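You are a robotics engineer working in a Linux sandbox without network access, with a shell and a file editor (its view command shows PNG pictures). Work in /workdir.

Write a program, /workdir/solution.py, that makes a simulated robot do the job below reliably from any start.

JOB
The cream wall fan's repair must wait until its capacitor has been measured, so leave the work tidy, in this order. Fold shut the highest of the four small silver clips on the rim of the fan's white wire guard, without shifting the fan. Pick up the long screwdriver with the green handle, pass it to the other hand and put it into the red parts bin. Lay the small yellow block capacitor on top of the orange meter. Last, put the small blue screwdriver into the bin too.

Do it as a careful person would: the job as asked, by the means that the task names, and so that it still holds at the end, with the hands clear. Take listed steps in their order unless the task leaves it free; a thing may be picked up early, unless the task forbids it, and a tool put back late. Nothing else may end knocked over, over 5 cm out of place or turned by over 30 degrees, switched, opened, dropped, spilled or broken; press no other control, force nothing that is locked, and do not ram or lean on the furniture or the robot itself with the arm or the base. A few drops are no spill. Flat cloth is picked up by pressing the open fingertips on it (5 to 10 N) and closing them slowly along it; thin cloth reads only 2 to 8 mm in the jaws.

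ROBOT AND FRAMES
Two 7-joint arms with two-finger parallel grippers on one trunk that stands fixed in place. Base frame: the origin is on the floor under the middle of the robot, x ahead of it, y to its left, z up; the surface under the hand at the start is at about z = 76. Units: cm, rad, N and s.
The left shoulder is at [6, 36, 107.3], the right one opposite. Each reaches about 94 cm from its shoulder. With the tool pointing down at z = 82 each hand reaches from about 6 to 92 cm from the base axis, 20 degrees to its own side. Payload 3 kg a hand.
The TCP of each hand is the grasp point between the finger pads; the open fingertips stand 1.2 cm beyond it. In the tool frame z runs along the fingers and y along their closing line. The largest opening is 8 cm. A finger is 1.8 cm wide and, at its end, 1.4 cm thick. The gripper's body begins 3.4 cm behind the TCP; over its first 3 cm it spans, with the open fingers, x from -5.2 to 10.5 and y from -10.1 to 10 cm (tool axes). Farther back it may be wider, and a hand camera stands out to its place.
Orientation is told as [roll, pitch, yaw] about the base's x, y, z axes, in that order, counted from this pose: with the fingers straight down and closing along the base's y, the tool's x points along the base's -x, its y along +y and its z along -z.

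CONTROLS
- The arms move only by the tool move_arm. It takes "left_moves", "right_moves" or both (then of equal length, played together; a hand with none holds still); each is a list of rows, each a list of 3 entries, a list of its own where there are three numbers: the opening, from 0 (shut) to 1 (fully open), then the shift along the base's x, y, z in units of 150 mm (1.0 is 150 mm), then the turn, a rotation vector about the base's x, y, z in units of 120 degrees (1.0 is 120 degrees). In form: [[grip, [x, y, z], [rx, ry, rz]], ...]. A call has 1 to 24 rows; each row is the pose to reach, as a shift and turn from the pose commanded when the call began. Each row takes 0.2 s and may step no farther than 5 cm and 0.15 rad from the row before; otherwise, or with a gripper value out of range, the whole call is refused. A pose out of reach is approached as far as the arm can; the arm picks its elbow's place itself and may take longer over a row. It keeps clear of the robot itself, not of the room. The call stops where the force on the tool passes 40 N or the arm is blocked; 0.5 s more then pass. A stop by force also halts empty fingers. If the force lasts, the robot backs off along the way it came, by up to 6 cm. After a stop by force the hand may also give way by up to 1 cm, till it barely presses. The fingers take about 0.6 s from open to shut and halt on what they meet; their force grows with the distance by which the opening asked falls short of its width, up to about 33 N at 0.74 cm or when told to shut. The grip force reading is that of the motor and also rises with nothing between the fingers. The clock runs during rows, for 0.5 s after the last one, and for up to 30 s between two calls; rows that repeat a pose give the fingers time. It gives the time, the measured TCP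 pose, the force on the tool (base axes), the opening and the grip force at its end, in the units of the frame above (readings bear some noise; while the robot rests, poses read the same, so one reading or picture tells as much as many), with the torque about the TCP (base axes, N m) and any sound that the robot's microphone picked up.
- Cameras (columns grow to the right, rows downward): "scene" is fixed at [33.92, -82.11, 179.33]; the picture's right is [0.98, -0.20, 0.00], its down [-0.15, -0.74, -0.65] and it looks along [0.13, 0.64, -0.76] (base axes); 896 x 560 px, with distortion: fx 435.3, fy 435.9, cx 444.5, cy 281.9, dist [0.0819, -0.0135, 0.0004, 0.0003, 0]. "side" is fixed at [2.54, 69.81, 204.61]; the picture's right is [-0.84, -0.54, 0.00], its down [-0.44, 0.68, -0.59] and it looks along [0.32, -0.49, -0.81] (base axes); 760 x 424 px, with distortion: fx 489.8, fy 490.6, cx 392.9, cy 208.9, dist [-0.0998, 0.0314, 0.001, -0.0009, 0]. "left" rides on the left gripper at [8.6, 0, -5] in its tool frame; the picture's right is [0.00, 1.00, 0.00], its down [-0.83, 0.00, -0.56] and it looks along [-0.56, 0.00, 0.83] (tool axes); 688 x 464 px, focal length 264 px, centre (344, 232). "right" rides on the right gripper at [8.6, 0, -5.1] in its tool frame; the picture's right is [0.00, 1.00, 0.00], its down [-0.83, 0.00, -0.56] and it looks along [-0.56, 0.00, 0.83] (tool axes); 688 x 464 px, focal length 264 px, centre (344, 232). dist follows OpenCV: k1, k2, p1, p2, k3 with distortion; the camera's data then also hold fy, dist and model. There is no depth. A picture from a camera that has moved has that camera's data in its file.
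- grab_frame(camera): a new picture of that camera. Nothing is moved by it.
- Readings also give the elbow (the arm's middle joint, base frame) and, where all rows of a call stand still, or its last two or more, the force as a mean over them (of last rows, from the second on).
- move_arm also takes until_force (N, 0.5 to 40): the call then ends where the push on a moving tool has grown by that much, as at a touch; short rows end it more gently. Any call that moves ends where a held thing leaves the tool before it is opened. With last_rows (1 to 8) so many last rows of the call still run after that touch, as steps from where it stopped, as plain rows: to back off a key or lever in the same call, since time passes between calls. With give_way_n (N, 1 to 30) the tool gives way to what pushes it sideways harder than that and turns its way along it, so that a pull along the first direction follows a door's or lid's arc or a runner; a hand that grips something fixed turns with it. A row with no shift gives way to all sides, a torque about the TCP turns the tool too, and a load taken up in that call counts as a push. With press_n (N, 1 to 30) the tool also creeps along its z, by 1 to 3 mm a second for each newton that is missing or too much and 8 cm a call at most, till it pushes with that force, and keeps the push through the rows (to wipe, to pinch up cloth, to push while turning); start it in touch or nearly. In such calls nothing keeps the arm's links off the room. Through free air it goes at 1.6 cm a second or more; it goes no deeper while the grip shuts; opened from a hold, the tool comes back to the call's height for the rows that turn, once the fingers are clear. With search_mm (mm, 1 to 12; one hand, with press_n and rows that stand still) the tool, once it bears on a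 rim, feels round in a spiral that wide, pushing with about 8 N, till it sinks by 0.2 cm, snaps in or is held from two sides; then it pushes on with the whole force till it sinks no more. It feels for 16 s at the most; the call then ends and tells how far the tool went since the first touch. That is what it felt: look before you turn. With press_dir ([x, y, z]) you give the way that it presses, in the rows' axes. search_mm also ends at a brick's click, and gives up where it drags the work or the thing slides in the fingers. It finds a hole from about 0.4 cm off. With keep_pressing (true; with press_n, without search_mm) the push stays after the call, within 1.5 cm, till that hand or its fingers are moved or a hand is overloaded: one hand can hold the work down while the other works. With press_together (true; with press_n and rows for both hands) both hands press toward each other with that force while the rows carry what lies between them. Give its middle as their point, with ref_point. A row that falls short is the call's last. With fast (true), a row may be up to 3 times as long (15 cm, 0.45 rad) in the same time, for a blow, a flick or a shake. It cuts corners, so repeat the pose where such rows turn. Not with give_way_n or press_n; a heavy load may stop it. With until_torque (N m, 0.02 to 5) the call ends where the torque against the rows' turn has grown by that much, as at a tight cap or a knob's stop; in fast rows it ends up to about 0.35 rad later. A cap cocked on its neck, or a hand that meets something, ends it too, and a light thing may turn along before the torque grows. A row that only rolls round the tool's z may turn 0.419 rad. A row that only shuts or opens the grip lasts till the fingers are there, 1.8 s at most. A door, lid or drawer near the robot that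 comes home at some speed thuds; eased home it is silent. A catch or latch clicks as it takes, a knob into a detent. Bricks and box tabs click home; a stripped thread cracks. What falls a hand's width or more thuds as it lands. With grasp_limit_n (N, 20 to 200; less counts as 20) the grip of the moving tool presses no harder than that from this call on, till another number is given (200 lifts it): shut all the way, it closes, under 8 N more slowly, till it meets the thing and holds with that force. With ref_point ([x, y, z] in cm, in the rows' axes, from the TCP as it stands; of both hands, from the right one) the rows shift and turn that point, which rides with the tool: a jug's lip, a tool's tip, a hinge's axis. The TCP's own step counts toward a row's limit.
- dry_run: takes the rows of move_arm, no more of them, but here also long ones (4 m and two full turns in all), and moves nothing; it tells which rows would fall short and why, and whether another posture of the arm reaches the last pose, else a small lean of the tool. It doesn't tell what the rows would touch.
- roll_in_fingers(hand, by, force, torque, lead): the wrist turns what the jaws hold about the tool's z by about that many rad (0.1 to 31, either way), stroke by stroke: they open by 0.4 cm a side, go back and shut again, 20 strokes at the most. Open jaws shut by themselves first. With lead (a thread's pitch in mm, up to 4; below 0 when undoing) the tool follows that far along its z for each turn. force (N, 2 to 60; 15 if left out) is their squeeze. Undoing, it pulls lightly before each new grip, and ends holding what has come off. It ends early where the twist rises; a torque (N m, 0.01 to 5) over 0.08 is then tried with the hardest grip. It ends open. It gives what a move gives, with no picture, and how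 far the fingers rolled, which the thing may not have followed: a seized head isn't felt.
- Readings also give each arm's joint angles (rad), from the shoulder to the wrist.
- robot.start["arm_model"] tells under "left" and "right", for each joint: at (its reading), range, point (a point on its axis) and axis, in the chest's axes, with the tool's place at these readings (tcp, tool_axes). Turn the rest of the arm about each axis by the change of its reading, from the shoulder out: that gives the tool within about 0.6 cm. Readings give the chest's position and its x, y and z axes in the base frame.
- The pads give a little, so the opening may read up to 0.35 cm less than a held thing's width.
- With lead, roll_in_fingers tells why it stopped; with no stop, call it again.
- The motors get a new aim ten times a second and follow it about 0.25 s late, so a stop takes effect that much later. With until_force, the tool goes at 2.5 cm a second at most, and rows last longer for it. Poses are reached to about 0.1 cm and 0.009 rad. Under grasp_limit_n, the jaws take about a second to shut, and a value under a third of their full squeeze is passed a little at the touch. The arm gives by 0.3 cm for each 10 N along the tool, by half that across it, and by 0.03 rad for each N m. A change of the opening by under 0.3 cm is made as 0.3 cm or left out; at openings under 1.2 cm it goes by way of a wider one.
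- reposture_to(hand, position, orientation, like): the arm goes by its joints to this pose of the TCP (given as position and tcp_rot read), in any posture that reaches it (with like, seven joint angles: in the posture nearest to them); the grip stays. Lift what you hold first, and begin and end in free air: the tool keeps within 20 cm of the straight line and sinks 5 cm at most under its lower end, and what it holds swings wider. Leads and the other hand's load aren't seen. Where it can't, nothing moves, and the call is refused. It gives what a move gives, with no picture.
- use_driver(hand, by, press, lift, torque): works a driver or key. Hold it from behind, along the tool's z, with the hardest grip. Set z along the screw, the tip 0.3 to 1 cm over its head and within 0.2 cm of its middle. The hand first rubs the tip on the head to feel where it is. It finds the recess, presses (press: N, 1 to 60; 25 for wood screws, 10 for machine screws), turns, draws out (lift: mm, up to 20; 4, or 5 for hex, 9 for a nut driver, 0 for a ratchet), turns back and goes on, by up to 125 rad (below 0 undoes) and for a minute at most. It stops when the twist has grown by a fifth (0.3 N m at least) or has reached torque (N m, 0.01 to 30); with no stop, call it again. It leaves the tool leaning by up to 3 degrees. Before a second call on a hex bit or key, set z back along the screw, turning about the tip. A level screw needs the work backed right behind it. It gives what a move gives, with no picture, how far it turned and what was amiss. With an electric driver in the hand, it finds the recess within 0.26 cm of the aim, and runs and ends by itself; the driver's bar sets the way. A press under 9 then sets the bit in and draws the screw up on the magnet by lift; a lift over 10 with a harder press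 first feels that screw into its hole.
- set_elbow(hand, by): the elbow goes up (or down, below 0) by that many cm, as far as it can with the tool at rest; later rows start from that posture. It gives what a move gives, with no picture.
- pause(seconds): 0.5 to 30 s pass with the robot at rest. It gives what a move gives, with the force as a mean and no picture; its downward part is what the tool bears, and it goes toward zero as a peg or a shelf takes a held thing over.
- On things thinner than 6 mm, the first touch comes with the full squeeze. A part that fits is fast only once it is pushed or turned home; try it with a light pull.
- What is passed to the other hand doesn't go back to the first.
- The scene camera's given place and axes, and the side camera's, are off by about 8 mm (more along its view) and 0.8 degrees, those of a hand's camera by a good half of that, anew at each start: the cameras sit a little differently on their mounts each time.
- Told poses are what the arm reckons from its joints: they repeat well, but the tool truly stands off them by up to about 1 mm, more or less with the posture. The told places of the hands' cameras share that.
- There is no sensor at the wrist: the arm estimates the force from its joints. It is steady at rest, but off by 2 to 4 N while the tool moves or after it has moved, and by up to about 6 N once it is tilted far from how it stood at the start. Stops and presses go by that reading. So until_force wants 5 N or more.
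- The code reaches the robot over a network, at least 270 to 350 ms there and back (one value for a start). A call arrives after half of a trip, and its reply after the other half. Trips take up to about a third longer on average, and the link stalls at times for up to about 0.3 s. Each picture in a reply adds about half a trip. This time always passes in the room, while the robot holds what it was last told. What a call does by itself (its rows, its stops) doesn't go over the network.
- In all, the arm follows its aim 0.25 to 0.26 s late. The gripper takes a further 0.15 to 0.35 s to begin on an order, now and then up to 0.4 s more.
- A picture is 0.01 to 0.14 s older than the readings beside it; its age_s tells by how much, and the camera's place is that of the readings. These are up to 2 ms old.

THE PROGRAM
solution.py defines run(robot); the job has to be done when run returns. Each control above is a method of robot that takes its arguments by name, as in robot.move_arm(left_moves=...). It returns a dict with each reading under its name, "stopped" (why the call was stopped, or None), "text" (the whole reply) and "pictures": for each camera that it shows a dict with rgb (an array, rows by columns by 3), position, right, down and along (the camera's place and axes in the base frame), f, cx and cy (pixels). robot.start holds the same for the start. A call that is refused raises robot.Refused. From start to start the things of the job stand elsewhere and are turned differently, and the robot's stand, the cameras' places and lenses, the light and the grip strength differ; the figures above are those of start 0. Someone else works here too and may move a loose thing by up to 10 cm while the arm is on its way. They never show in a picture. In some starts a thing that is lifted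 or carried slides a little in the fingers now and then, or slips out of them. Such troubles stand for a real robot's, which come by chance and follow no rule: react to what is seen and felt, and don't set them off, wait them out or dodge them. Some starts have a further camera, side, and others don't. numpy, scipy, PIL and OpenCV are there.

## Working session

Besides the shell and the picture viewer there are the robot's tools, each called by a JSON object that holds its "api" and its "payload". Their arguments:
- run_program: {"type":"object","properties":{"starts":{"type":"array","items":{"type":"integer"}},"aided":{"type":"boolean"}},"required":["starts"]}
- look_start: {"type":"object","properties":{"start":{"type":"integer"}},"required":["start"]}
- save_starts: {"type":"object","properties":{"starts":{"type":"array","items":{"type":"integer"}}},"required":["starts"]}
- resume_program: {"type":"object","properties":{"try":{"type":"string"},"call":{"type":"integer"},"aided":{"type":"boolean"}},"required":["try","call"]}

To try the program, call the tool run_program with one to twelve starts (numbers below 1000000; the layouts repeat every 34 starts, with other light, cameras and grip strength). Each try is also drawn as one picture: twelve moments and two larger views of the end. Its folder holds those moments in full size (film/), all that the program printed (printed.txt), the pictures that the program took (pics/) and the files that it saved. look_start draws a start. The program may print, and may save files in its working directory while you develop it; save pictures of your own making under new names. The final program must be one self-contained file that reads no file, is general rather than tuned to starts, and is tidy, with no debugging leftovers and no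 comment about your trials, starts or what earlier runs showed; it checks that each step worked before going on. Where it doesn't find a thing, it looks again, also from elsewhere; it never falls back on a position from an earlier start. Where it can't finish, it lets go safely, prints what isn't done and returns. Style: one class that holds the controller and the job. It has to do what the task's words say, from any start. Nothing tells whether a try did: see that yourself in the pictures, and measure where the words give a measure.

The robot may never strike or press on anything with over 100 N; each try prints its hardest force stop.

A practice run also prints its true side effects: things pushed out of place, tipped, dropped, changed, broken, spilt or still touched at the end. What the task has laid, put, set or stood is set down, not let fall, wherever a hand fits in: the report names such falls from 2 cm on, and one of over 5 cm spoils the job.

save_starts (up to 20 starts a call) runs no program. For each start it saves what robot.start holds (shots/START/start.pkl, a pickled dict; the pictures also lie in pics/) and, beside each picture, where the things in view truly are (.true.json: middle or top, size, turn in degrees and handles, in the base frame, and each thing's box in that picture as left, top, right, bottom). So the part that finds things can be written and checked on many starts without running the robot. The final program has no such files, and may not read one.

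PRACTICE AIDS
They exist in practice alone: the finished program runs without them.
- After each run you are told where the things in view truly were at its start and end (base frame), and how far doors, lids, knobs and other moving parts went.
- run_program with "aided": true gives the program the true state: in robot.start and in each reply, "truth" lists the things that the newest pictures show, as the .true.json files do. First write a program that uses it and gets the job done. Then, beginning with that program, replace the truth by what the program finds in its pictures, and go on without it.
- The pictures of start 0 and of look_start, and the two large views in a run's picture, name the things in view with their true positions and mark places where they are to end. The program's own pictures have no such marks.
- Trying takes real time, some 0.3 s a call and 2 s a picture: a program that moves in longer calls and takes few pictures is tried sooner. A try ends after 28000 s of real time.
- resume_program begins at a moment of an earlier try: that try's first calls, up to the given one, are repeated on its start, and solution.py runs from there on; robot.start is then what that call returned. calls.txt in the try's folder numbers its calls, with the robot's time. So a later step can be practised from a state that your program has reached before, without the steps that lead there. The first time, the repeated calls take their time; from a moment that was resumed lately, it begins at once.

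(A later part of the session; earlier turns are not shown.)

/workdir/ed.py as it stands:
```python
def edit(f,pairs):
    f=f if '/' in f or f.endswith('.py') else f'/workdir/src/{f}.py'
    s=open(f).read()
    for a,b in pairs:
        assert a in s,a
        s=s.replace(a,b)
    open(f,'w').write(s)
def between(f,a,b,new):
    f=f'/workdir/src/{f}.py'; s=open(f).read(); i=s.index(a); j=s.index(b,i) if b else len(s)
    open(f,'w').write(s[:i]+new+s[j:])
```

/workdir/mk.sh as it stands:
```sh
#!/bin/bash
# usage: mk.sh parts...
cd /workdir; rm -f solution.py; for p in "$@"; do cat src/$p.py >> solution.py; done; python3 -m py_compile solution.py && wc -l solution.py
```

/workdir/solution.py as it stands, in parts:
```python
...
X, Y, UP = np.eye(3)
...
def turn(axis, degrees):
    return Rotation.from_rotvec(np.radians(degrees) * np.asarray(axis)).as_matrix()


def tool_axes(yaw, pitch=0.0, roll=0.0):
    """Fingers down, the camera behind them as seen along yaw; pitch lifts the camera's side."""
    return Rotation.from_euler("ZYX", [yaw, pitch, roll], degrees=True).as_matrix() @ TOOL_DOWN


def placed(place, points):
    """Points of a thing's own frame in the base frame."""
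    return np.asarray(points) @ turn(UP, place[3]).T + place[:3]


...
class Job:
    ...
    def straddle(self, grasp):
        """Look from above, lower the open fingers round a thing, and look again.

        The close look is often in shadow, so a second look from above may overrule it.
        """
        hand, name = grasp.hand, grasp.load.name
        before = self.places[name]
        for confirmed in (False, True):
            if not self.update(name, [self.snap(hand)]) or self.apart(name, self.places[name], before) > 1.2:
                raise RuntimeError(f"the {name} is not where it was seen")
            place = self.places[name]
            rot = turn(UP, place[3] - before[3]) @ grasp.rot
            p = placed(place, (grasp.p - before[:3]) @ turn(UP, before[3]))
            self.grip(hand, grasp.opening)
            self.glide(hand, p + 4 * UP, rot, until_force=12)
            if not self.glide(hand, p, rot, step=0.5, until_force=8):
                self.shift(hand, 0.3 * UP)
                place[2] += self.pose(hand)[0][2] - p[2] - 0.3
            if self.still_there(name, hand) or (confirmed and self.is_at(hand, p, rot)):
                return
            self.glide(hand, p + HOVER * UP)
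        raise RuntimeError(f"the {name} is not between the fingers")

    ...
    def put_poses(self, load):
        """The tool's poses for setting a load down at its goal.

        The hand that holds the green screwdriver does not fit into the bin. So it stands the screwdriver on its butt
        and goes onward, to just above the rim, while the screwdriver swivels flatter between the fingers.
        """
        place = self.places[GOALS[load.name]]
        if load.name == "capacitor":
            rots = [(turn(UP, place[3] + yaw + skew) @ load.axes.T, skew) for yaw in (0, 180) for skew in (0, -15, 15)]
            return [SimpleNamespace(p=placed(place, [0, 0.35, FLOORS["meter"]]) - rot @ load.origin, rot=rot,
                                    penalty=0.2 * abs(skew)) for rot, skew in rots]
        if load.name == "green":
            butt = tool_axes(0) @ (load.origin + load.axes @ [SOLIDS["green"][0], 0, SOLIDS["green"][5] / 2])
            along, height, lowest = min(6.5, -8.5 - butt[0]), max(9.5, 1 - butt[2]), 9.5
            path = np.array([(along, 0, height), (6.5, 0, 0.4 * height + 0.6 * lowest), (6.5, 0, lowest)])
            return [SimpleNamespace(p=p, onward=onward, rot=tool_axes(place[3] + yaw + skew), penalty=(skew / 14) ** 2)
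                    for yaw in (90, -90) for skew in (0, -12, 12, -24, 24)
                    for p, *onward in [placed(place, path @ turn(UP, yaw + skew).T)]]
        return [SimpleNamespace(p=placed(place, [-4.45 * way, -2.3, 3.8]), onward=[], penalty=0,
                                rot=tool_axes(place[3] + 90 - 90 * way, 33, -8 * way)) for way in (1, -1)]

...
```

{"api": "run_program", "payload": {"starts": [2,4,13,20,24,30], "aided": true}}

```text
start 2: the program ran to its end; ended at 221 s after 82 calls; force stops 0; side effects: none; picture: runs/048_start2/film.png
truly, at the start (base frame, cm): upper loop-side guard clip middle [83.3, 37.6, 106.0], turned to 80.0 degrees (shut 0.0, open 80.0); green screwdriver middle [88.2, -15.3, 77.4], turned 11.0 degrees; odds bin middle [38.6, -18.1, 82.2], turned -74.0 degrees; old capacitor middle [47.5, -2.6, 76.9], turned -177.0 degrees; capacitor meter middle [33.2, 33.6, 78.3], turned 14.0 degrees; small blue screwdriver middle [46.8, -38.2, 76.8], turned 105.0 degrees
truly, at the end (base frame, cm): upper loop-side guard clip middle [83.3, 37.6, 106.0], turned to 80.0 degrees (shut 0.0, open 80.0); green screwdriver middle [39.0, -17.9, 77.6], turned 15.0 degrees; odds bin middle [38.6, -18.1, 82.2], turned -74.0 degrees; old capacitor middle [47.5, -2.6, 76.9], turned -177.0 degrees; capacitor meter middle [33.2, 33.6, 78.3], turned 14.0 degrees; small blue screwdriver middle [46.8, -38.2, 76.8], turned 105.0 degrees
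truly, parts that move: upper loop-side guard clip turns from 0 (shut) to 80 (open) degrees: 80 at the start, 80 to 80 on the way, 80 at the end; pliers handle turns from 0 (shut) to 32 (open) degrees: 0.2 at the start, 0.2 to 0.2 on the way, 0.2 at the end; meter test key slides from 0 (shut) to 2 (open) mm: -0 at the start, -0 to -0 on the way, -0 at the end; meter needle turns from 0 (shut) to 90 (open) degrees: 0 at the start, 0 to 0 on the way, 0 at the end; fan head turns from 0 (shut) to 35 (open) degrees: 0.1 at the start, 0.1 to 0.1 on the way, 0.1 at the end; fan rotor turns from 0 (shut) to 360 (open) degrees: -0 at the start, -0 to -0 on the way, -0 at the end; fan tilt joint turns from 0 (shut) to 25 (open) degrees: -0 at the start, -0 to -0 on the way, -0 at the end; fan speed knob turns from 0 (shut) to 135 (open) degrees: 0 at the start, 0 to 0 on the way, 0 at the end
hang 33
before release [ 44.8 -16.3  85.5] [-1.3, 0.9, 5.1] [38.5, -18.1, 81.7] [76.4, 87.0]
All done.

start 4: the program ran to its end; ended at 249 s after 88 calls; force stops 0; side effects: none; picture: runs/048_start4/film.png
truly, at the start (base frame, cm): upper loop-side guard clip middle [78.3, 32.6, 106.0], turned to 80.0 degrees (shut 0.0, open 80.0); green screwdriver middle [83.2, -20.3, 77.4], turned 11.0 degrees; odds bin middle [29.6, -20.5, 82.2], turned -5.0 degrees; old capacitor middle [42.5, 0.8, 76.9], turned -170.0 degrees; capacitor meter middle [28.6, 10.2, 78.3], turned -9.0 degrees; small blue screwdriver middle [46.6, -20.4, 76.8], turned 15.0 degrees
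truly, at the end (base frame, cm): green screwdriver middle [29.5, -20.8, 77.6], turned -95.0 degrees; odds bin middle [29.6, -20.5, 82.2], turned -5.0 degrees; old capacitor middle [42.5, 0.8, 76.9], turned -170.0 degrees; capacitor meter middle [28.6, 10.2, 78.3], turned -9.0 degrees; small blue screwdriver middle [46.6, -20.4, 76.8], turned 15.0 degrees
truly, parts that move: upper loop-side guard clip turns from 0 (shut) to 80 (open) degrees: 80 at the start, 80 to 80 on the way, 80 at the end; fan head turns from 0 (shut) to 35 (open) degrees: 0.1 at the start, 0.1 to 0.1 on the way, 0.1 at the end; meter test key slides from 0 (shut) to 2 (open) mm: -0 at the start, -0 to -0 on the way, -0 at the end; pliers handle turns from 0 (shut) to 32 (open) degrees: 0.2 at the start, 0.2 to 0.2 on the way, 0.2 at the end; meter needle turns from 0 (shut) to 90 (open) degrees: 0 at the start, 0 to 0 on the way, 0 at the end; fan rotor turns from 0 (shut) to 360 (open) degrees: -0 at the start, -0 to -0 on the way, -0 at the end; fan tilt joint turns from 0 (shut) to 25 (open) degrees: -0 at the start, -0 to -0 on the way, -0 at the end; lower loop-side guard clip turns from 0 (shut) to 80 (open) degrees: 80 at the start, 80 to 80 on the way, 80 at the end
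hang 33
before release [ 29.  -27.   85.4] [0.8, 0.2, 3.4] [29.5, -20.4, 81.6] [76.4, 86.8]
All done.

start 13: the program ran to its end; ended at 223 s after 81 calls; force stops 0; side effects: none; picture: runs/048_start13/film.png
truly, at the start (base frame, cm): upper loop-side guard clip middle [88.3, 32.7, 106.0], turned to 80.0 degrees (shut 0.0, open 80.0); green screwdriver middle [93.2, -20.2, 77.4], turned 11.0 degrees; odds bin middle [45.3, -13.3, 82.2], turned -157.0 degrees; old capacitor middle [39.2, 23.9, 76.9], turned -17.0 degrees; capacitor meter middle [45.5, 37.7, 78.3], turned 44.0 degrees; small blue screwdriver middle [36.0, -39.8, 76.8], turned -88.0 degrees; meter test key middle [50.5, 32.5, 79.8], slid to -0.0 (shut 0.0, open 0.2)
truly, at the end (base frame, cm): green screwdriver middle [45.5, -14.0, 77.6], turned -67.0 degrees; odds bin middle [45.3, -13.3, 82.2], turned -157.0 degrees; old capacitor middle [39.2, 23.9, 76.9], turned -17.0 degrees; capacitor meter middle [45.5, 37.7, 78.3], turned 44.0 degrees; small blue screwdriver middle [36.0, -39.8, 76.8], turned -88.0 degrees
truly, parts that move: upper loop-side guard clip turns from 0 (shut) to 80 (open) degrees: 80 at the start, 80 to 80 on the way, 80 at the end; meter test key slides from 0 (shut) to 2 (open) mm: -0 at the start, -0 to -0 on the way, -0 at the end; fan head turns from 0 (shut) to 35 (open) degrees: 0.1 at the start, 0.1 to 0.1 on the way, 0.1 at the end; meter needle turns from 0 (shut) to 90 (open) degrees: 0 at the start, 0 to 0 on the way, 0 at the end; pliers handle turns from 0 (shut) to 32 (open) degrees: 0.2 at the start, 0.2 to 0.2 on the way, 0.2 at the end
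hang 56
before release [ 47.8 -19.5  85.6] [0.9, -2.2, 4.5] [45.3, -13.6, 81.8] [76.4, 87.3]
All done.

start 20: the program ran to its end; ended at 232 s after 83 calls; force stops 0; side effects: none; picture: runs/048_start20/film.png
truly, at the start (base frame, cm): upper loop-side guard clip middle [78.3, 32.6, 106.0], turned to 80.0 degrees (shut 0.0, open 80.0); green screwdriver middle [83.2, -20.3, 77.4], turned 11.0 degrees; odds bin middle [38.8, -3.5, 82.2], turned 177.0 degrees; old capacitor middle [29.2, 25.7, 76.9], turned -89.0 degrees; capacitor meter middle [37.6, 40.9, 78.3], turned 158.0 degrees; small blue screwdriver middle [39.5, -40.5, 76.8], turned -96.0 degrees; meter test key middle [40.3, 47.6, 79.8], slid to -0.0 (shut 0.0, open 0.2); meter needle middle [37.5, 37.0, 79.8], turned to 0.0 degrees (shut 0.0, open 90.0)
truly, at the end (base frame, cm): upper loop-side guard clip middle [78.3, 32.6, 106.0], turned to 80.0 degrees (shut 0.0, open 80.0); green screwdriver middle [38.8, -3.9, 77.6], turned -93.0 degrees; odds bin middle [38.8, -3.5, 82.2], turned 177.0 degrees; old capacitor middle [29.2, 25.7, 76.9], turned -89.0 degrees; capacitor meter middle [37.6, 40.9, 78.3], turned 158.0 degrees; small blue screwdriver middle [39.5, -40.5, 76.8], turned -96.0 degrees
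truly, parts that move: upper loop-side guard clip turns from 0 (shut) to 80 (open) degrees: 80 at the start, 80 to 80 on the way, 80 at the end; meter test key slides from 0 (shut) to 2 (open) mm: -0 at the start, -0 to -0 on the way, -0 at the end; meter needle turns from 0 (shut) to 90 (open) degrees: 0 at the start, 0 to 0 on the way, 0 at the end; fan head turns from 0 (shut) to 35 (open) degrees: 0.1 at the start, 0.1 to 0.1 on the way, 0.1 at the end; pliers handle turns from 0 (shut) to 32 (open) degrees: 0.2 at the start, 0.2 to 0.2 on the way, 0.2 at the end; fan rotor turns from 0 (shut) to 360 (open) degrees: -0 at the start, -0 to -0 on the way, -0 at the end; fan tilt joint turns from 0 (shut) to 25 (open) degrees: -0 at the start, -0 to -0 on the way, -0 at the end; fan speed knob turns from 0 (shut) to 135 (open) degrees: 0 at the start, 0 to 0 on the way, 0 at the end
hang 33
before release [ 38.5 -10.   85.5] [1.0, -0.6, 4.9] [38.8, -3.6, 81.7] [76.4, 87.1]
All done.

start 24: the program ran to its end; ended at 230 s after 84 calls; force stops 0; side effects: none; picture: runs/048_start24/film.png
truly, at the start (base frame, cm): upper loop-side guard clip middle [78.3, 37.6, 106.0], turned to 80.0 degrees (shut 0.0, open 80.0); green screwdriver middle [83.2, -15.3, 77.4], turned 11.0 degrees; odds bin middle [36.5, -14.4, 82.2], turned -24.0 degrees; old capacitor middle [26.4, 20.6, 76.9], turned 130.0 degrees; capacitor meter middle [42.7, 31.3, 78.3], turned 49.0 degrees; small blue screwdriver middle [29.7, -40.0, 76.8], turned 171.0 degrees
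truly, at the end (base frame, cm): green screwdriver middle [36.1, -15.0, 77.6], turned -115.0 degrees; odds bin middle [36.5, -14.4, 82.2], turned -24.0 degrees; old capacitor middle [26.4, 20.6, 76.9], turned 130.0 degrees; capacitor meter middle [42.7, 31.3, 78.3], turned 49.0 degrees; small blue screwdriver middle [29.7, -40.0, 76.8], turned 171.0 degrees
truly, parts that move: upper loop-side guard clip turns from 0 (shut) to 80 (open) degrees: 80 at the start, 80 to 80 on the way, 80 at the end; pliers handle turns from 0 (shut) to 32 (open) degrees: 0.2 at the start, 0.2 to 0.2 on the way, 0.2 at the end; meter test key slides from 0 (shut) to 2 (open) mm: -0 at the start, -0 to -0 on the way, -0 at the end; fan head turns from 0 (shut) to 35 (open) degrees: 0.1 at the start, 0.1 to 0.1 on the way, 0.1 at the end; fan rotor turns from 0 (shut) to 360 (open) degrees: -0 at the start, -0 to -0 on the way, -0 at the end; fan tilt joint turns from 0 (shut) to 25 (open) degrees: -0 at the start, -0 to -0 on the way, -0 at the end; meter needle turns from 0 (shut) to 90 (open) degrees: 0 at the start, 0 to 0 on the way, 0 at the end; upper neck-side guard clip turns from 0 (shut) to 80 (open) degrees: 80 at the start, 80 to 80 on the way, 80 at the end
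hang 56
before release [ 33.7 -20.3  85.5] [-0.7, -0.7, 2.4] [36.3, -14.6, 81.7] [76.4, 87.1]
All done.

start 30: the program ran to its end; ended at 225 s after 82 calls; force stops 0; side effects: none; picture: runs/048_start30/film.png
truly, at the start (base frame, cm): upper loop-side guard clip middle [78.3, 27.6, 106.0], turned to 80.0 degrees (shut 0.0, open 80.0); green screwdriver middle [83.2, -25.3, 77.4], turned 11.0 degrees; odds bin middle [33.8, -15.7, 82.2], turned 17.0 degrees; old capacitor middle [41.8, 1.7, 76.9], turned 152.0 degrees; capacitor meter middle [37.7, 20.0, 78.3], turned -143.0 degrees; small blue screwdriver middle [42.7, -38.0, 76.8], turned -69.0 degrees
truly, at the end (base frame, cm): upper loop-side guard clip middle [78.3, 27.6, 106.0], turned to 80.0 degrees (shut 0.0, open 80.0); green screwdriver middle [32.9, -16.4, 77.6], turned -72.0 degrees; odds bin middle [33.8, -15.7, 82.2], turned 17.0 degrees; old capacitor middle [41.8, 1.7, 76.9], turned 152.0 degrees; capacitor meter middle [37.7, 20.0, 78.3], turned -143.0 degrees; small blue screwdriver middle [42.7, -38.0, 76.8], turned -69.0 degrees
truly, parts that move: upper loop-side guard clip turns from 0 (shut) to 80 (open) degrees: 80 at the start, 80 to 80 on the way, 80 at the end; fan head turns from 0 (shut) to 35 (open) degrees: 0.1 at the start, 0.1 to 0.1 on the way, 0.1 at the end; pliers handle turns from 0 (shut) to 32 (open) degrees: 0.2 at the start, 0.2 to 0.2 on the way, 0.2 at the end; meter test key slides from 0 (shut) to 2 (open) mm: -0 at the start, -0 to -0 on the way, -0 at the end; fan rotor turns from 0 (shut) to 360 (open) degrees: -0 at the start, -0 to -0 on the way, -0 at the end; lower loop-side guard clip turns from 0 (shut) to 80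 (open) degrees: 80 at the start, 80 to 80 on the way, 80 at the end; fan tilt joint turns from 0 (shut) to 25 (open) degrees: -0 at the start, -0 to -0 on the way, -0 at the end; fan speed knob turns from 0 (shut) to 135 (open) degrees: 0 at the start, 0 to 0 on the way, 0 at the end
hang 60
before release [ 35.7 -21.9  85.5] [-0.8, 0.0, 3.5] [33.6, -15.7, 81.8] [76.4, 87.1]
All done.
```

```bash
cd /workdir && python3 - <<'E'
from ed import *
edit('steps',[
('''            along, height, lowest = min(6.5, -8.5 - butt[0]), max(9.5, 1 - butt[2]), 9.5
            path = np.array([(along, 0, height), (6.5, 0, 0.4 * height + 0.6 * lowest), (6.5, 0, lowest)])
            return [SimpleNamespace(p=p, onward=onward, rot=tool_axes(place[3] + yaw + skew), penalty=(skew / 14) ** 2)
                    for yaw in (90, -90) for skew in (0, -12, 12, -24, 24)
                    for p, *onward in [placed(place, path @ turn(UP, yaw + skew).T)]]
''','''            touch = (min(6.5, -8.5 - butt[0]), 0, max(9.5, 1 - butt[2]))
            onward = [(6.5, 0, 9.5 + share * (touch[2] - 9.5)) for share in (0.4, 0)]
            return [SimpleNamespace(p=placed(place, turn(UP, yaw + skew) @ touch), penalty=(skew / 14) ** 2,
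                                    onward=[placed(place, turn(UP, yaw + skew) @ p) for p in onward],
                                    rot=tool_axes(place[3] + yaw + skew))
                    for yaw in (90, -90) for skew in (0, -12, 12, -24, 24)]
'''),
("The close look is often in shadow, so a second look from above may overrule it.","The hand shades the close look, so a second look from above may overrule it.")])
E
./mk.sh head geom motion cam vis steps && cp solution.py final_v3.py && rm -rf src_v7 && cp -r src src_v7; awk 'length>120' solution.py | wc -l; grep -nE "open\(|pickle|truth|import " solution.py; grep -n "print(" solution.py
```

```text
1226 solution.py
0
7:from contextlib import suppress
8:from itertools import combinations, product
9:from types import SimpleNamespace
11:import cv2
12:import numpy as np
13:from scipy.optimize import least_squares, minimize
14:from scipy.spatial.transform import Rotation
1202:                print(f"Trying to {title}: {trouble}.")
1222:        print("Not done: " + "; ".join(title for title, *_ in steps) + "." if steps else "All done.")
```

{"api": "run_program", "payload": {"starts": [204,206,208,210,212,214,216,218,220,222,224,226]}}

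```text
start 204: the program ran to its end; ended at 402 s after 154 calls; force stops 0; side effects: none; picture: runs/049_start204/film.png
truly, at the start (base frame, cm): upper loop-side guard clip middle [78.3, 22.7, 106.0], turned to 80.0 degrees (shut 0.0, open 80.0); green screwdriver middle [83.2, -30.2, 77.4], turned 11.0 degrees; odds bin middle [35.5, -23.6, 82.2], turned -89.0 degrees; old capacitor middle [45.2, 2.3, 76.9], turned 146.0 degrees; capacitor meter middle [30.5, 23.3, 78.3], turned -54.0 degrees; small blue screwdriver middle [47.1, -53.8, 76.8], turned 56.0 degrees
truly, at the end (base frame, cm): upper loop-side guard clip middle [79.2, 22.9, 106.3], turned to 0.1 degrees (shut 0.0, open 80.0); green screwdriver middle [34.7, -24.1, 77.6], turned -172.0 degrees; odds bin middle [35.5, -23.5, 82.2], turned -90.0 degrees; old capacitor middle [30.6, 23.7, 80.5], turned 126.0 degrees; capacitor meter middle [30.5, 23.3, 78.3], turned -54.0 degrees; small blue screwdriver middle [31.8, -25.6, 77.8], turned 98.0 degrees
truly, parts that move: upper loop-side guard clip turns from 0 (shut) to 80 (open) degrees: 80 at the start, 0.1 to 80 on the way, 0.1 at the end; fan head turns from 0 (shut) to 35 (open) degrees: 0.1 at the start, 0.1 to 0.1 on the way, 0.1 at the end; meter test key slides from 0 (shut) to 2 (open) mm: -0 at the start, -0 to -0 on the way, -0 at the end; fan rotor turns from 0 (shut) to 360 (open) degrees: -0 at the start, -0.1 to -0 on the way, -0.1 at the end; fan tilt joint turns from 0 (shut) to 25 (open) degrees: -0 at the start, -0 to -0 on the way, -0 at the end; meter needle turns from 0 (shut) to 90 (open) degrees: 0 at the start, 0 to 0 on the way, 0 at the end; upper neck-side guard clip turns from 0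 (shut) to 80 (open) degrees: 80 at the start, 80 to 80 on the way, 80 at the end; fan speed knob turns from 0 (shut) to 135 (open) degrees: 0 at the start, 0 to 0 on the way, 0 at the end
All done.

start 206: the program ran to its end; ended at 456 s after 164 calls; force stops 0; side effects: none; picture: runs/049_start206/film.png
truly, at the start (base frame, cm): upper loop-side guard clip middle [83.3, 37.7, 106.0], turned to 80.0 degrees (shut 0.0, open 80.0); green screwdriver middle [88.2, -15.2, 77.4], turned 11.0 degrees; odds bin middle [38.6, -18.1, 82.2], turned -74.0 degrees; old capacitor middle [47.6, -2.6, 76.9], turned -177.0 degrees; capacitor meter middle [33.2, 33.6, 78.3], turned 14.0 degrees; small blue screwdriver middle [46.8, -38.2, 76.8], turned 105.0 degrees
truly, at the end (base frame, cm): upper loop-side guard clip middle [84.2, 37.9, 106.3], turned to 0.1 degrees (shut 0.0, open 80.0); green screwdriver middle [38.9, -18.0, 77.6], turned 15.0 degrees; odds bin middle [38.6, -18.1, 82.2], turned -74.0 degrees; old capacitor middle [32.6, 33.9, 80.5], turned -165.0 degrees; capacitor meter middle [33.2, 33.6, 78.3], turned 14.0 degrees; small blue screwdriver middle [37.0, -20.5, 78.3], turned 101.0 degrees
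truly, parts that move: upper loop-side guard clip turns from 0 (shut) to 80 (open) degrees: 80 at the start, 0.1 to 80 on the way, 0.1 at the end; pliers handle turns from 0 (shut) to 32 (open) degrees: 0.2 at the start, 0.2 to 0.4 on the way, 0.4 at the end; meter test key slides from 0 (shut) to 2 (open) mm: -0 at the start, -0 to -0 on the way, -0 at the end; meter needle turns from 0 (shut) to 90 (open) degrees: 0 at the start, 0 to 0 on the way, 0 at the end; fan head turns from 0 (shut) to 35 (open) degrees: 0.1 at the start, 0.1 to 0.1 on the way, 0.1 at the end; fan rotor turns from 0 (shut) to 360 (open) degrees: -0 at the start, -0.1 to -0 on the way, -0.1 at the end; fan tilt joint turns from 0 (shut) to 25 (open) degrees: -0 at the start, -0 to -0 on the way, -0 at the end; upper neck-side guard clip turns from 0 (shut) to 80 (open) degrees: 80 at the start, 80 to 80 on the way, 80 at the end
Trying to pass the green screwdriver over and put it in the bin: the green left the right hand.
All done.

start 208: the program ran to its end; ended at 489 s after 183 calls; force stops 0; side effects: none; picture: runs/049_start208/film.png
truly, at the start (base frame, cm): upper loop-side guard clip middle [78.3, 32.6, 106.0], turned to 80.0 degrees (shut 0.0, open 80.0); green screwdriver middle [83.2, -20.3, 77.4], turned 11.0 degrees; odds bin middle [29.6, -20.5, 82.2], turned -5.0 degrees; old capacitor middle [42.5, 0.8, 76.9], turned -170.0 degrees; capacitor meter middle [28.6, 10.2, 78.3], turned -9.0 degrees; small blue screwdriver middle [46.6, -20.4, 76.8], turned 15.0 degrees
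truly, at the end (base frame, cm): upper loop-side guard clip middle [79.2, 32.9, 106.3], turned to 0.1 degrees (shut 0.0, open 80.0); green screwdriver middle [29.3, -19.9, 77.6], turned 97.0 degrees; odds bin middle [29.6, -20.5, 82.2], turned -5.0 degrees; old capacitor middle [28.6, 10.5, 80.5], turned 169.0 degrees; capacitor meter middle [28.6, 10.2, 78.3], turned -9.0 degrees; small blue screwdriver middle [26.5, -22.9, 78.2], turned 179.0 degrees
truly, parts that move: upper loop-side guard clip turns from 0 (shut) to 80 (open) degrees: 80 at the start, 0.1 to 80 on the way, 0.1 at the end; fan head turns from 0 (shut) to 35 (open) degrees: 0.1 at the start, 0.1 to 0.1 on the way, 0.1 at the end; meter test key slides from 0 (shut) to 2 (open) mm: -0 at the start, -0 to -0 on the way, -0 at the end; pliers handle turns from 0 (shut) to 32 (open) degrees: 0.2 at the start, 0.2 to 0.2 on the way, 0.2 at the end; meter needle turns from 0 (shut) to 90 (open) degrees: 0 at the start, 0 to 0 on the way, 0 at the end; fan rotor turns from 0 (shut) to 360 (open) degrees: -0 at the start, -0.1 to -0 on the way, -0.1 at the end; fan tilt joint turns from 0 (shut) to 25 (open) degrees: -0 at the start, -0 to -0 on the way, -0 at the end; upper neck-side guard clip turns from 0 (shut) to 80 (open) degrees: 80 at the start, 80 to 80 on the way, 80 at the end
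Trying to lay the capacitor on the meter: the capacitor left the right hand.
All done.

start 210: the program ran to its end; ended at 395 s after 150 calls; force stops 0; side effects: none; picture: runs/049_start210/film.png
truly, at the start (base frame, cm): upper loop-side guard clip middle [88.3, 32.6, 106.0], turned to 80.0 degrees (shut 0.0, open 80.0); green screwdriver middle [93.2, -20.3, 77.4], turned 11.0 degrees; odds bin middle [42.6, -7.5, 82.2], turned 177.0 degrees; old capacitor middle [58.7, -12.6, 76.9], turned -57.0 degrees; capacitor meter middle [46.6, 21.9, 78.3], turned 146.0 degrees; small blue screwdriver middle [36.6, -38.9, 76.8], turned 29.0 degrees
truly, at the end (base frame, cm): upper loop-side guard clip middle [89.3, 32.9, 106.3], turned to 0.1 degrees (shut 0.0, open 80.0); green screwdriver middle [42.7, -8.1, 77.6], turned -93.0 degrees; odds bin middle [42.6, -7.5, 82.2], turned 177.0 degrees; old capacitor middle [46.6, 21.6, 80.5], turned -35.0 degrees; capacitor meter middle [46.6, 21.9, 78.3], turned 146.0 degrees; small blue screwdriver middle [40.5, -5.1, 78.2], turned -12.0 degrees
truly, parts that move: upper loop-side guard clip turns from 0 (shut) to 80 (open) degrees: 80 at the start, 0.1 to 80 on the way, 0.1 at the end; meter test key slides from 0 (shut) to 2 (open) mm: -0 at the start, -0 to -0 on the way, -0 at the end; fan head turns from 0 (shut) to 35 (open) degrees: 0.1 at the start, 0.1 to 0.1 on the way, 0.1 at the end; meter needle turns from 0 (shut) to 90 (open) degrees: 0 at the start, 0 to 0 on the way, 0 at the end; fan rotor turns from 0 (shut) to 360 (open) degrees: -0 at the start, -0 to -0 on the way, 0 at the end; fan tilt joint turns from 0 (shut) to 25 (open) degrees: -0 at the start, -0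 to -0 on the way, -0 at the end; upper neck-side guard clip turns from 0 (shut) to 80 (open) degrees: 80 at the start, 80 to 80 on the way, 80 at the end; lower loop-side guard clip turns from 0 (shut) to 80 (open) degrees: 80 at the start, 80 to 80 on the way, 80 at the end
All done.

start 212: the program ran to its end; ended at 383 s after 150 calls; force stops 0; side effects: none; picture: runs/049_start212/film.png
truly, at the start (base frame, cm): upper loop-side guard clip middle [88.3, 42.7, 106.0], turned to 80.0 degrees (shut 0.0, open 80.0); green screwdriver middle [93.2, -10.2, 77.4], turned 11.0 degrees; odds bin middle [46.3, -1.7, 82.2], turned 8.0 degrees; old capacitor middle [39.2, 26.7, 76.9], turned -166.0 degrees; capacitor meter middle [41.1, 37.4, 78.3], turned 68.0 degrees; small blue screwdriver middle [40.5, -33.1, 76.8], turned 21.0 degrees; meter test key middle [47.8, 34.7, 79.8], slid to -0.0 (shut 0.0, open 0.2)
truly, at the end (base frame, cm): upper loop-side guard clip middle [89.2, 42.9, 106.3], turned to 0.1 degrees (shut 0.0, open 80.0); green screwdriver middle [46.4, -2.0, 77.6], turned -81.0 degrees; odds bin middle [46.3, -1.7, 82.2], turned 8.0 degrees; old capacitor middle [40.7, 37.5, 80.5], turned -112.0 degrees; capacitor meter middle [41.1, 37.4, 78.3], turned 68.0 degrees; small blue screwdriver middle [45.1, -4.4, 77.8], turned 11.0 degrees
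truly, parts that move: upper loop-side guard clip turns from 0 (shut) to 80 (open) degrees: 80 at the start, 0.1 to 80 on the way, 0.1 at the end; meter test key slides from 0 (shut) to 2 (open) mm: -0 at the start, -0 to -0 on the way, -0 at the end; fan head turns from 0 (shut) to 35 (open) degrees: 0.1 at the start, 0.1 to 0.1 on the way, 0.1 at the end; meter needle turns from 0 (shut) to 90 (open) degrees: 0 at the start, 0 to 0 on the way, 0 at the end; fan rotor turns from 0 (shut) to 360 (open) degrees: -0 at the start, -0.1 to -0 on the way, -0.1 at the end; fan tilt joint turns from 0 (shut) to 25 (open) degrees: -0 at the start, -0 to -0 on the way, -0 at the end; upper neck-side guard clip turns from 0 (shut) to 80 (open) degrees: 80 at the start, 80 to 80 on the way, 80 at the end; fan speed knob turns from 0 (shut) to 135 (open) degrees: 0 at the start, 0 to 0 on the way, 0 at the end
All done.

start 214: the program ran to its end; ended at 434 s after 164 calls; force stops 0; side effects: none; picture: runs/049_start214/film.png
truly, at the start (base frame, cm): upper loop-side guard clip middle [78.3, 27.7, 106.0], turned to 80.0 degrees (shut 0.0, open 80.0); green screwdriver middle [83.2, -25.2, 77.4], turned 11.0 degrees; odds bin middle [31.5, -22.0, 82.2], turned -10.0 degrees; old capacitor middle [25.1, -3.9, 76.9], turned -117.0 degrees; capacitor meter middle [37.0, 16.8, 78.3], turned 15.0 degrees; small blue screwdriver middle [48.8, -33.9, 76.8], turned 87.0 degrees
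truly, at the end (base frame, cm): upper loop-side guard clip middle [79.2, 27.9, 106.3], turned to 0.1 degrees (shut 0.0, open 80.0); green screwdriver middle [31.6, -21.4, 77.6], turned 82.0 degrees; odds bin middle [31.5, -22.0, 82.2], turned -10.0 degrees; old capacitor middle [36.4, 17.1, 80.5], turned -167.0 degrees; capacitor meter middle [37.0, 16.8, 78.3], turned 14.0 degrees; small blue screwdriver middle [29.3, -24.2, 78.4], turned -3.0 degrees
truly, parts that move: upper loop-side guard clip turns from 0 (shut) to 80 (open) degrees: 80 at the start, 0.1 to 80 on the way, 0.1 at the end; fan head turns from 0 (shut) to 35 (open) degrees: 0.1 at the start, 0.1 to 0.1 on the way, 0.1 at the end; pliers handle turns from 0 (shut) to 32 (open) degrees: 0.2 at the start, 0.2 to 0.2 on the way, 0.2 at the end; meter test key slides from 0 (shut) to 2 (open) mm: -0 at the start, -0 to -0 on the way, -0 at the end; fan rotor turns from 0 (shut) to 360 (open) degrees: -0 at the start, -0 to -0 on the way, -0 at the end; fan tilt joint turns from 0 (shut) to 25 (open) degrees: -0 at the start, -0 to -0 on the way, -0 at the end; meter needle turns from 0 (shut) to 90 (open) degrees: 0 at the start, 0 to 0 on the way, 0 at the end; upper neck-side guard clip turns from 0 (shut) to 80 (open) degrees: 80 at the start, 80 to 80 on the way, 80 at the end
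Trying to pass the green screwdriver over and put it in the bin: the green left the right hand.
All done.

start 216: the program ran to its end; ended at 483 s after 176 calls; force stops 0; side effects: none; picture: runs/049_start216/film.png
truly, at the start (base frame, cm): upper loop-side guard clip middle [78.3, 32.6, 106.0], turned to 80.0 degrees (shut 0.0, open 80.0); green screwdriver middle [83.2, -20.3, 77.4], turned 11.0 degrees; odds bin middle [39.1, -14.4, 82.2], turned -85.0 degrees; old capacitor middle [35.1, 0.3, 76.9], turned 38.0 degrees; capacitor meter middle [45.2, 30.4, 78.3], turned -60.0 degrees; small blue screwdriver middle [44.4, -38.1, 76.8], turned 85.0 degrees; meter needle middle [47.7, 33.4, 79.8], turned to 0.0 degrees (shut 0.0, open 90.0); red motor lead middle [75.5, 20.3, 83.2]; meter test key middle [39.0, 26.8, 79.8], slid to -0.0 (shut 0.0, open 0.2)
truly, at the end (base frame, cm): green screwdriver middle [39.8, -14.4, 77.6], turned 4.0 degrees; odds bin middle [39.1, -14.4, 82.2], turned -85.0 degrees; old capacitor middle [45.5, 30.5, 80.5], turned 121.0 degrees; capacitor meter middle [45.2, 30.4, 78.3], turned -60.0 degrees; small blue screwdriver middle [37.3, -16.7, 78.3], turned 82.0 degrees
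truly, parts that move: upper loop-side guard clip turns from 0 (shut) to 80 (open) degrees: 80 at the start, 0.1 to 80 on the way, 0.1 at the end; meter needle turns from 0 (shut) to 90 (open) degrees: 0 at the start, 0 to 0 on the way, 0 at the end; meter test key slides from 0 (shut) to 2 (open) mm: -0 at the start, -0 to -0 on the way, -0 at the end; fan head turns from 0 (shut) to 35 (open) degrees: 0.1 at the start, 0.1 to 0.1 on the way, 0.1 at the end; pliers handle turns from 0 (shut) to 32 (open) degrees: 0.2 at the start, 0.2 to 0.2 on the way, 0.2 at the end; fan rotor turns from 0 (shut) to 360 (open) degrees: -0 at the start, -0.2 to -0 on the way, -0.2 at the end; fan tilt joint turns from 0 (shut) to 25 (open) degrees: -0 at the start, -0 to -0 on the way, -0 at the end; fan speed knob turns from 0 (shut) to 135 (open) degrees: 0 at the start, 0 to 0 on the way, 0 at the end
Trying to lay the capacitor on the meter: the capacitor left the left hand.
All done.

start 218: the program ran to its end; ended at 392 s after 151 calls; force stops 0; side effects: none; picture: runs/049_start218/film.png
truly, at the start (base frame, cm): upper loop-side guard clip middle [83.3, 37.7, 106.0], turned to 80.0 degrees (shut 0.0, open 80.0); green screwdriver middle [88.2, -15.2, 77.4], turned 11.0 degrees; odds bin middle [44.0, -17.1, 82.2], turned -89.0 degrees; old capacitor middle [31.5, 14.2, 76.9], turned 105.0 degrees; capacitor meter middle [45.0, 42.6, 78.3], turned 29.0 degrees; small blue screwdriver middle [33.2, -36.4, 76.8], turned 90.0 degrees
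truly, at the end (base frame, cm): upper loop-side guard clip middle [84.2, 37.9, 106.3], turned to 0.1 degrees (shut 0.0, open 80.0); green screwdriver middle [43.6, -17.1, 77.6], turned -179.0 degrees; odds bin middle [44.0, -17.1, 82.2], turned -89.0 degrees; old capacitor middle [44.6, 42.6, 80.5], turned -153.0 degrees; capacitor meter middle [45.0, 42.6, 78.3], turned 29.0 degrees; small blue screwdriver middle [41.8, -18.4, 77.8], turned 88.0 degrees
truly, parts that move: upper loop-side guard clip turns from 0 (shut) to 80 (open) degrees: 80 at the start, 0.1 to 80 on the way, 0.1 at the end; pliers handle turns from 0 (shut) to 32 (open) degrees: 0.2 at the start, 0.2 to 0.2 on the way, 0.2 at the end; meter test key slides from 0 (shut) to 2 (open) mm: -0 at the start, -0 to -0 on the way, -0 at the end; fan head turns from 0 (shut) to 35 (open) degrees: 0.1 at the start, 0.1 to 0.1 on the way, 0.1 at the end; fan rotor turns from 0 (shut) to 360 (open) degrees: -0 at the start, -0.1 to -0 on the way, -0.1 at the end; fan tilt joint turns from 0 (shut) to 25 (open) degrees: -0 at the start, -0 to -0 on the way, -0 at the end; meter needle turns from 0 (shut) to 90 (open) degrees: 0 at the start, 0 to 0 on the way, 0 at the end; upper neck-side guard clip turns from 0 (shut) to 80 (open) degrees: 80 at the start, 80 to 80 on the way, 80 at the end
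All done.

start 220: the program ran to its end; ended at 473 s after 178 calls; force stops 0; side effects: none; picture: runs/049_start220/film.png
truly, at the start (base frame, cm): upper loop-side guard clip middle [78.3, 37.6, 106.0], turned to 80.0 degrees (shut 0.0, open 80.0); green screwdriver middle [83.2, -15.3, 77.4], turned 11.0 degrees; odds bin middle [29.6, -0.5, 82.2], turned -179.0 degrees; old capacitor middle [31.7, 15.6, 76.9], turned 112.0 degrees; capacitor meter middle [43.7, 37.7, 78.3], turned 111.0 degrees; small blue screwdriver middle [41.9, -19.4, 76.8], turned 44.0 degrees
truly, at the end (base frame, cm): upper loop-side guard clip middle [79.2, 37.9, 106.3], turned to 0.1 degrees (shut 0.0, open 80.0); green screwdriver middle [29.6, -0.8, 77.6], turned -90.0 degrees; odds bin middle [29.6, -0.5, 82.2], turned -179.0 degrees; old capacitor middle [43.6, 36.9, 80.5], turned -70.0 degrees; capacitor meter middle [43.7, 37.7, 78.3], turned 111.0 degrees; small blue screwdriver middle [27.8, 1.8, 78.3], turned -4.0 degrees
truly, parts that move: upper loop-side guard clip turns from 0 (shut) to 80 (open) degrees: 80 at the start, 0.1 to 80 on the way, 0.1 at the end; pliers handle turns from 0 (shut) to 32 (open) degrees: 0.2 at the start, 0.2 to 0.2 on the way, 0.2 at the end; meter test key slides from 0 (shut) to 2 (open) mm: -0 at the start, -0 to -0 on the way, -0 at the end; fan head turns from 0 (shut) to 35 (open) degrees: 0.1 at the start, 0.1 to 0.1 on the way, 0.1 at the end; fan rotor turns from 0 (shut) to 360 (open) degrees: -0 at the start, -0 to -0 on the way, -0 at the end; fan tilt joint turns from 0 (shut) to 25 (open) degrees: -0 at the start, -0 to -0 on the way, -0 at the end; lower loop-side guard clip turns from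 0 (shut) to 80 (open) degrees: 80 at the start, 80 to 80 on the way, 80 at the end; meter needle turns from 0 (shut) to 90 (open) degrees: 0 at the start, 0 to 0 on the way, 0 at the end
Trying to lay the capacitor on the meter: the right arm found no way.
Trying to put the blue screwdriver in the bin: the blue is not where it was seen.
All done.

start 222: the program ran to its end; ended at 1457 s after 349 calls; force stops 0; side effects: blue screwdriver on the floor; picture: runs/049_start222/film.png
truly, at the start (base frame, cm): upper loop-side guard clip middle [78.3, 22.6, 106.0], turned to 80.0 degrees (shut 0.0, open 80.0); green screwdriver middle [83.2, -30.3, 77.4], turned 11.0 degrees; odds bin middle [34.8, -19.5, 82.2], turned -178.0 degrees; old capacitor middle [25.6, -3.2, 76.9], turned -167.0 degrees; capacitor meter middle [35.5, 26.7, 78.3], turned 90.0 degrees; small blue screwdriver middle [33.4, -42.9, 76.8], turned -84.0 degrees
truly, at the end (base frame, cm): upper loop-side guard clip middle [79.2, 22.9, 106.3], turned to 0.1 degrees (shut 0.0, open 80.0); green screwdriver middle [34.9, -20.1, 77.6], turned -88.0 degrees; odds bin middle [34.8, -19.5, 82.2], turned -178.0 degrees; old capacitor middle [35.2, 26.3, 80.5], turned -91.0 degrees; capacitor meter middle [35.5, 26.7, 78.3], turned 90.0 degrees; small blue screwdriver middle [21.4, -31.5, 0.8], turned 51.0 degrees
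truly, parts that move: upper loop-side guard clip turns from 0 (shut) to 80 (open) degrees: 80 at the start, 0.1 to 80 on the way, 0.1 at the end; fan head turns from 0 (shut) to 35 (open) degrees: 0.1 at the start, 0.1 to 0.1 on the way, 0.1 at the end; meter test key slides from 0 (shut) to 2 (open) mm: -0 at the start, -0 to -0 on the way, -0 at the end; fan rotor turns from 0 (shut) to 360 (open) degrees: -0 at the start, -0 to -0 on the way, -0 at the end; fan tilt joint turns from 0 (shut) to 25 (open) degrees: -0 at the start, -0 to -0 on the way, 0 at the end; meter needle turns from 0 (shut) to 90 (open) degrees: 0 at the start, 0 to 0 on the way, 0 at the end; upper neck-side guard clip turns from 0 (shut) to 80 (open) degrees: 80 at the start, 80 to 80 on the way, 80 at the end; lower neck-side guard clip turns from 0 (shut) to 80 (open) degrees: 80 at the start, 80 to 80 on the way, 80 at the end
Trying to put the blue screwdriver in the bin: the blue left the right hand.
Trying to put the blue screwdriver in the bin: the blue was not found.
Trying to put the blue screwdriver in the bin: the blue was not found.
Trying to put the blue screwdriver in the bin: the blue was not found.
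Trying to put the blue screwdriver in the bin: the blue was not found.
Trying to put the blue screwdriver in the bin: the blue was not found.
Not done: put the blue screwdriver in the bin.

start 224: the program ran to its end; ended at 388 s after 151 calls; force stops 0; side effects: none; picture: runs/049_start224/film.png
truly, at the start (base frame, cm): upper loop-side guard clip middle [78.3, 32.6, 106.0], turned to 80.0 degrees (shut 0.0, open 80.0); green screwdriver middle [83.2, -20.3, 77.4], turned 11.0 degrees; odds bin middle [38.8, -3.5, 82.2], turned 177.0 degrees; old capacitor middle [29.2, 25.7, 76.9], turned -89.0 degrees; capacitor meter middle [37.6, 40.9, 78.3], turned 158.0 degrees; small blue screwdriver middle [39.5, -40.5, 76.8], turned -96.0 degrees
truly, at the end (base frame, cm): upper loop-side guard clip middle [79.3, 32.9, 106.3], turned to 0.1 degrees (shut 0.0, open 80.0); green screwdriver middle [38.6, -3.7, 77.6], turned -90.0 degrees; odds bin middle [38.8, -3.5, 82.2], turned 177.0 degrees; old capacitor middle [38.0, 40.4, 80.5], turned -22.0 degrees; capacitor meter middle [37.6, 40.9, 78.3], turned 158.0 degrees; small blue screwdriver middle [36.5, -0.6, 78.3], turned -6.0 degrees
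truly, parts that move: upper loop-side guard clip turns from 0 (shut) to 80 (open) degrees: 80 at the start, 0.1 to 80 on the way, 0.1 at the end; fan head turns from 0 (shut) to 35 (open) degrees: 0.1 at the start, 0.1 to 0.1 on the way, 0.1 at the end; pliers handle turns from 0 (shut) to 32 (open) degrees: 0.2 at the start, 0.2 to 0.2 on the way, 0.2 at the end; meter test key slides from 0 (shut) to 2 (open) mm: -0 at the start, -0 to -0 on the way, -0 at the end; fan rotor turns from 0 (shut) to 360 (open) degrees: -0 at the start, -0 to -0 on the way, -0 at the end; fan tilt joint turns from 0 (shut) to 25 (open) degrees: -0 at the start, -0 to -0 on the way, -0 at the end; meter needle turns from 0 (shut) to 90 (open) degrees: 0 at the start, 0 to 0 on the way, 0 at the end; upper neck-side guard clip turns from 0 (shut) to 80 (open) degrees: 80 at the start, 80 to 80 on the way, 80 at the end
All done.

start 226: the program ran to its end; ended at 462 s after 167 calls; force stops 0; side effects: none; picture: runs/049_start226/film.png
truly, at the start (base frame, cm): upper loop-side guard clip middle [83.3, 32.6, 106.0], turned to 80.0 degrees (shut 0.0, open 80.0); green screwdriver middle [88.2, -20.3, 77.4], turned 11.0 degrees; odds bin middle [42.7, -17.9, 82.2], turned 122.0 degrees; old capacitor middle [43.0, -1.8, 76.9], turned 170.0 degrees; capacitor meter middle [45.8, 37.3, 78.3], turned -3.0 degrees; small blue screwdriver middle [31.7, -41.2, 76.8], turned -158.0 degrees
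truly, at the end (base frame, cm): upper loop-side guard clip middle [84.2, 32.9, 106.3], turned to 0.1 degrees (shut 0.0, open 80.0); green screwdriver middle [43.3, -17.7, 77.6], turned 30.0 degrees; odds bin middle [42.7, -17.9, 82.2], turned 122.0 degrees; old capacitor middle [45.8, 37.7, 80.5], turned 177.0 degrees; capacitor meter middle [45.8, 37.3, 78.3], turned -3.0 degrees; small blue screwdriver middle [46.2, -18.4, 77.7], turned 133.0 degrees
truly, parts that move: upper loop-side guard clip turns from 0 (shut) to 80 (open) degrees: 80 at the start, 0.1 to 80 on the way, 0.1 at the end; pliers handle turns from 0 (shut) to 32 (open) degrees: 0.2 at the start, 0.2 to 0.2 on the way, 0.2 at the end; meter test key slides from 0 (shut) to 2 (open) mm: -0 at the start, -0 to -0 on the way, -0 at the end; fan head turns from 0 (shut) to 35 (open) degrees: 0.1 at the start, 0.1 to 0.1 on the way, 0.1 at the end; fan rotor turns from 0 (shut) to 360 (open) degrees: -0 at the start, -0.1 to -0 on the way, -0.1 at the end; fan tilt joint turns from 0 (shut) to 25 (open) degrees: -0 at the start, -0 to -0 on the way, -0 at the end; meter needle turns from 0 (shut) to 90 (open) degrees: 0 at the start, 0 to 0 on the way, 0 at the end; upper neck-side guard clip turns from 0 (shut) to 80 (open) degrees: 80 at the start, 80 to 80 on the way, 80 at the end
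Trying to put the blue screwdriver in the bin: the blue left the right hand.
All done.
```

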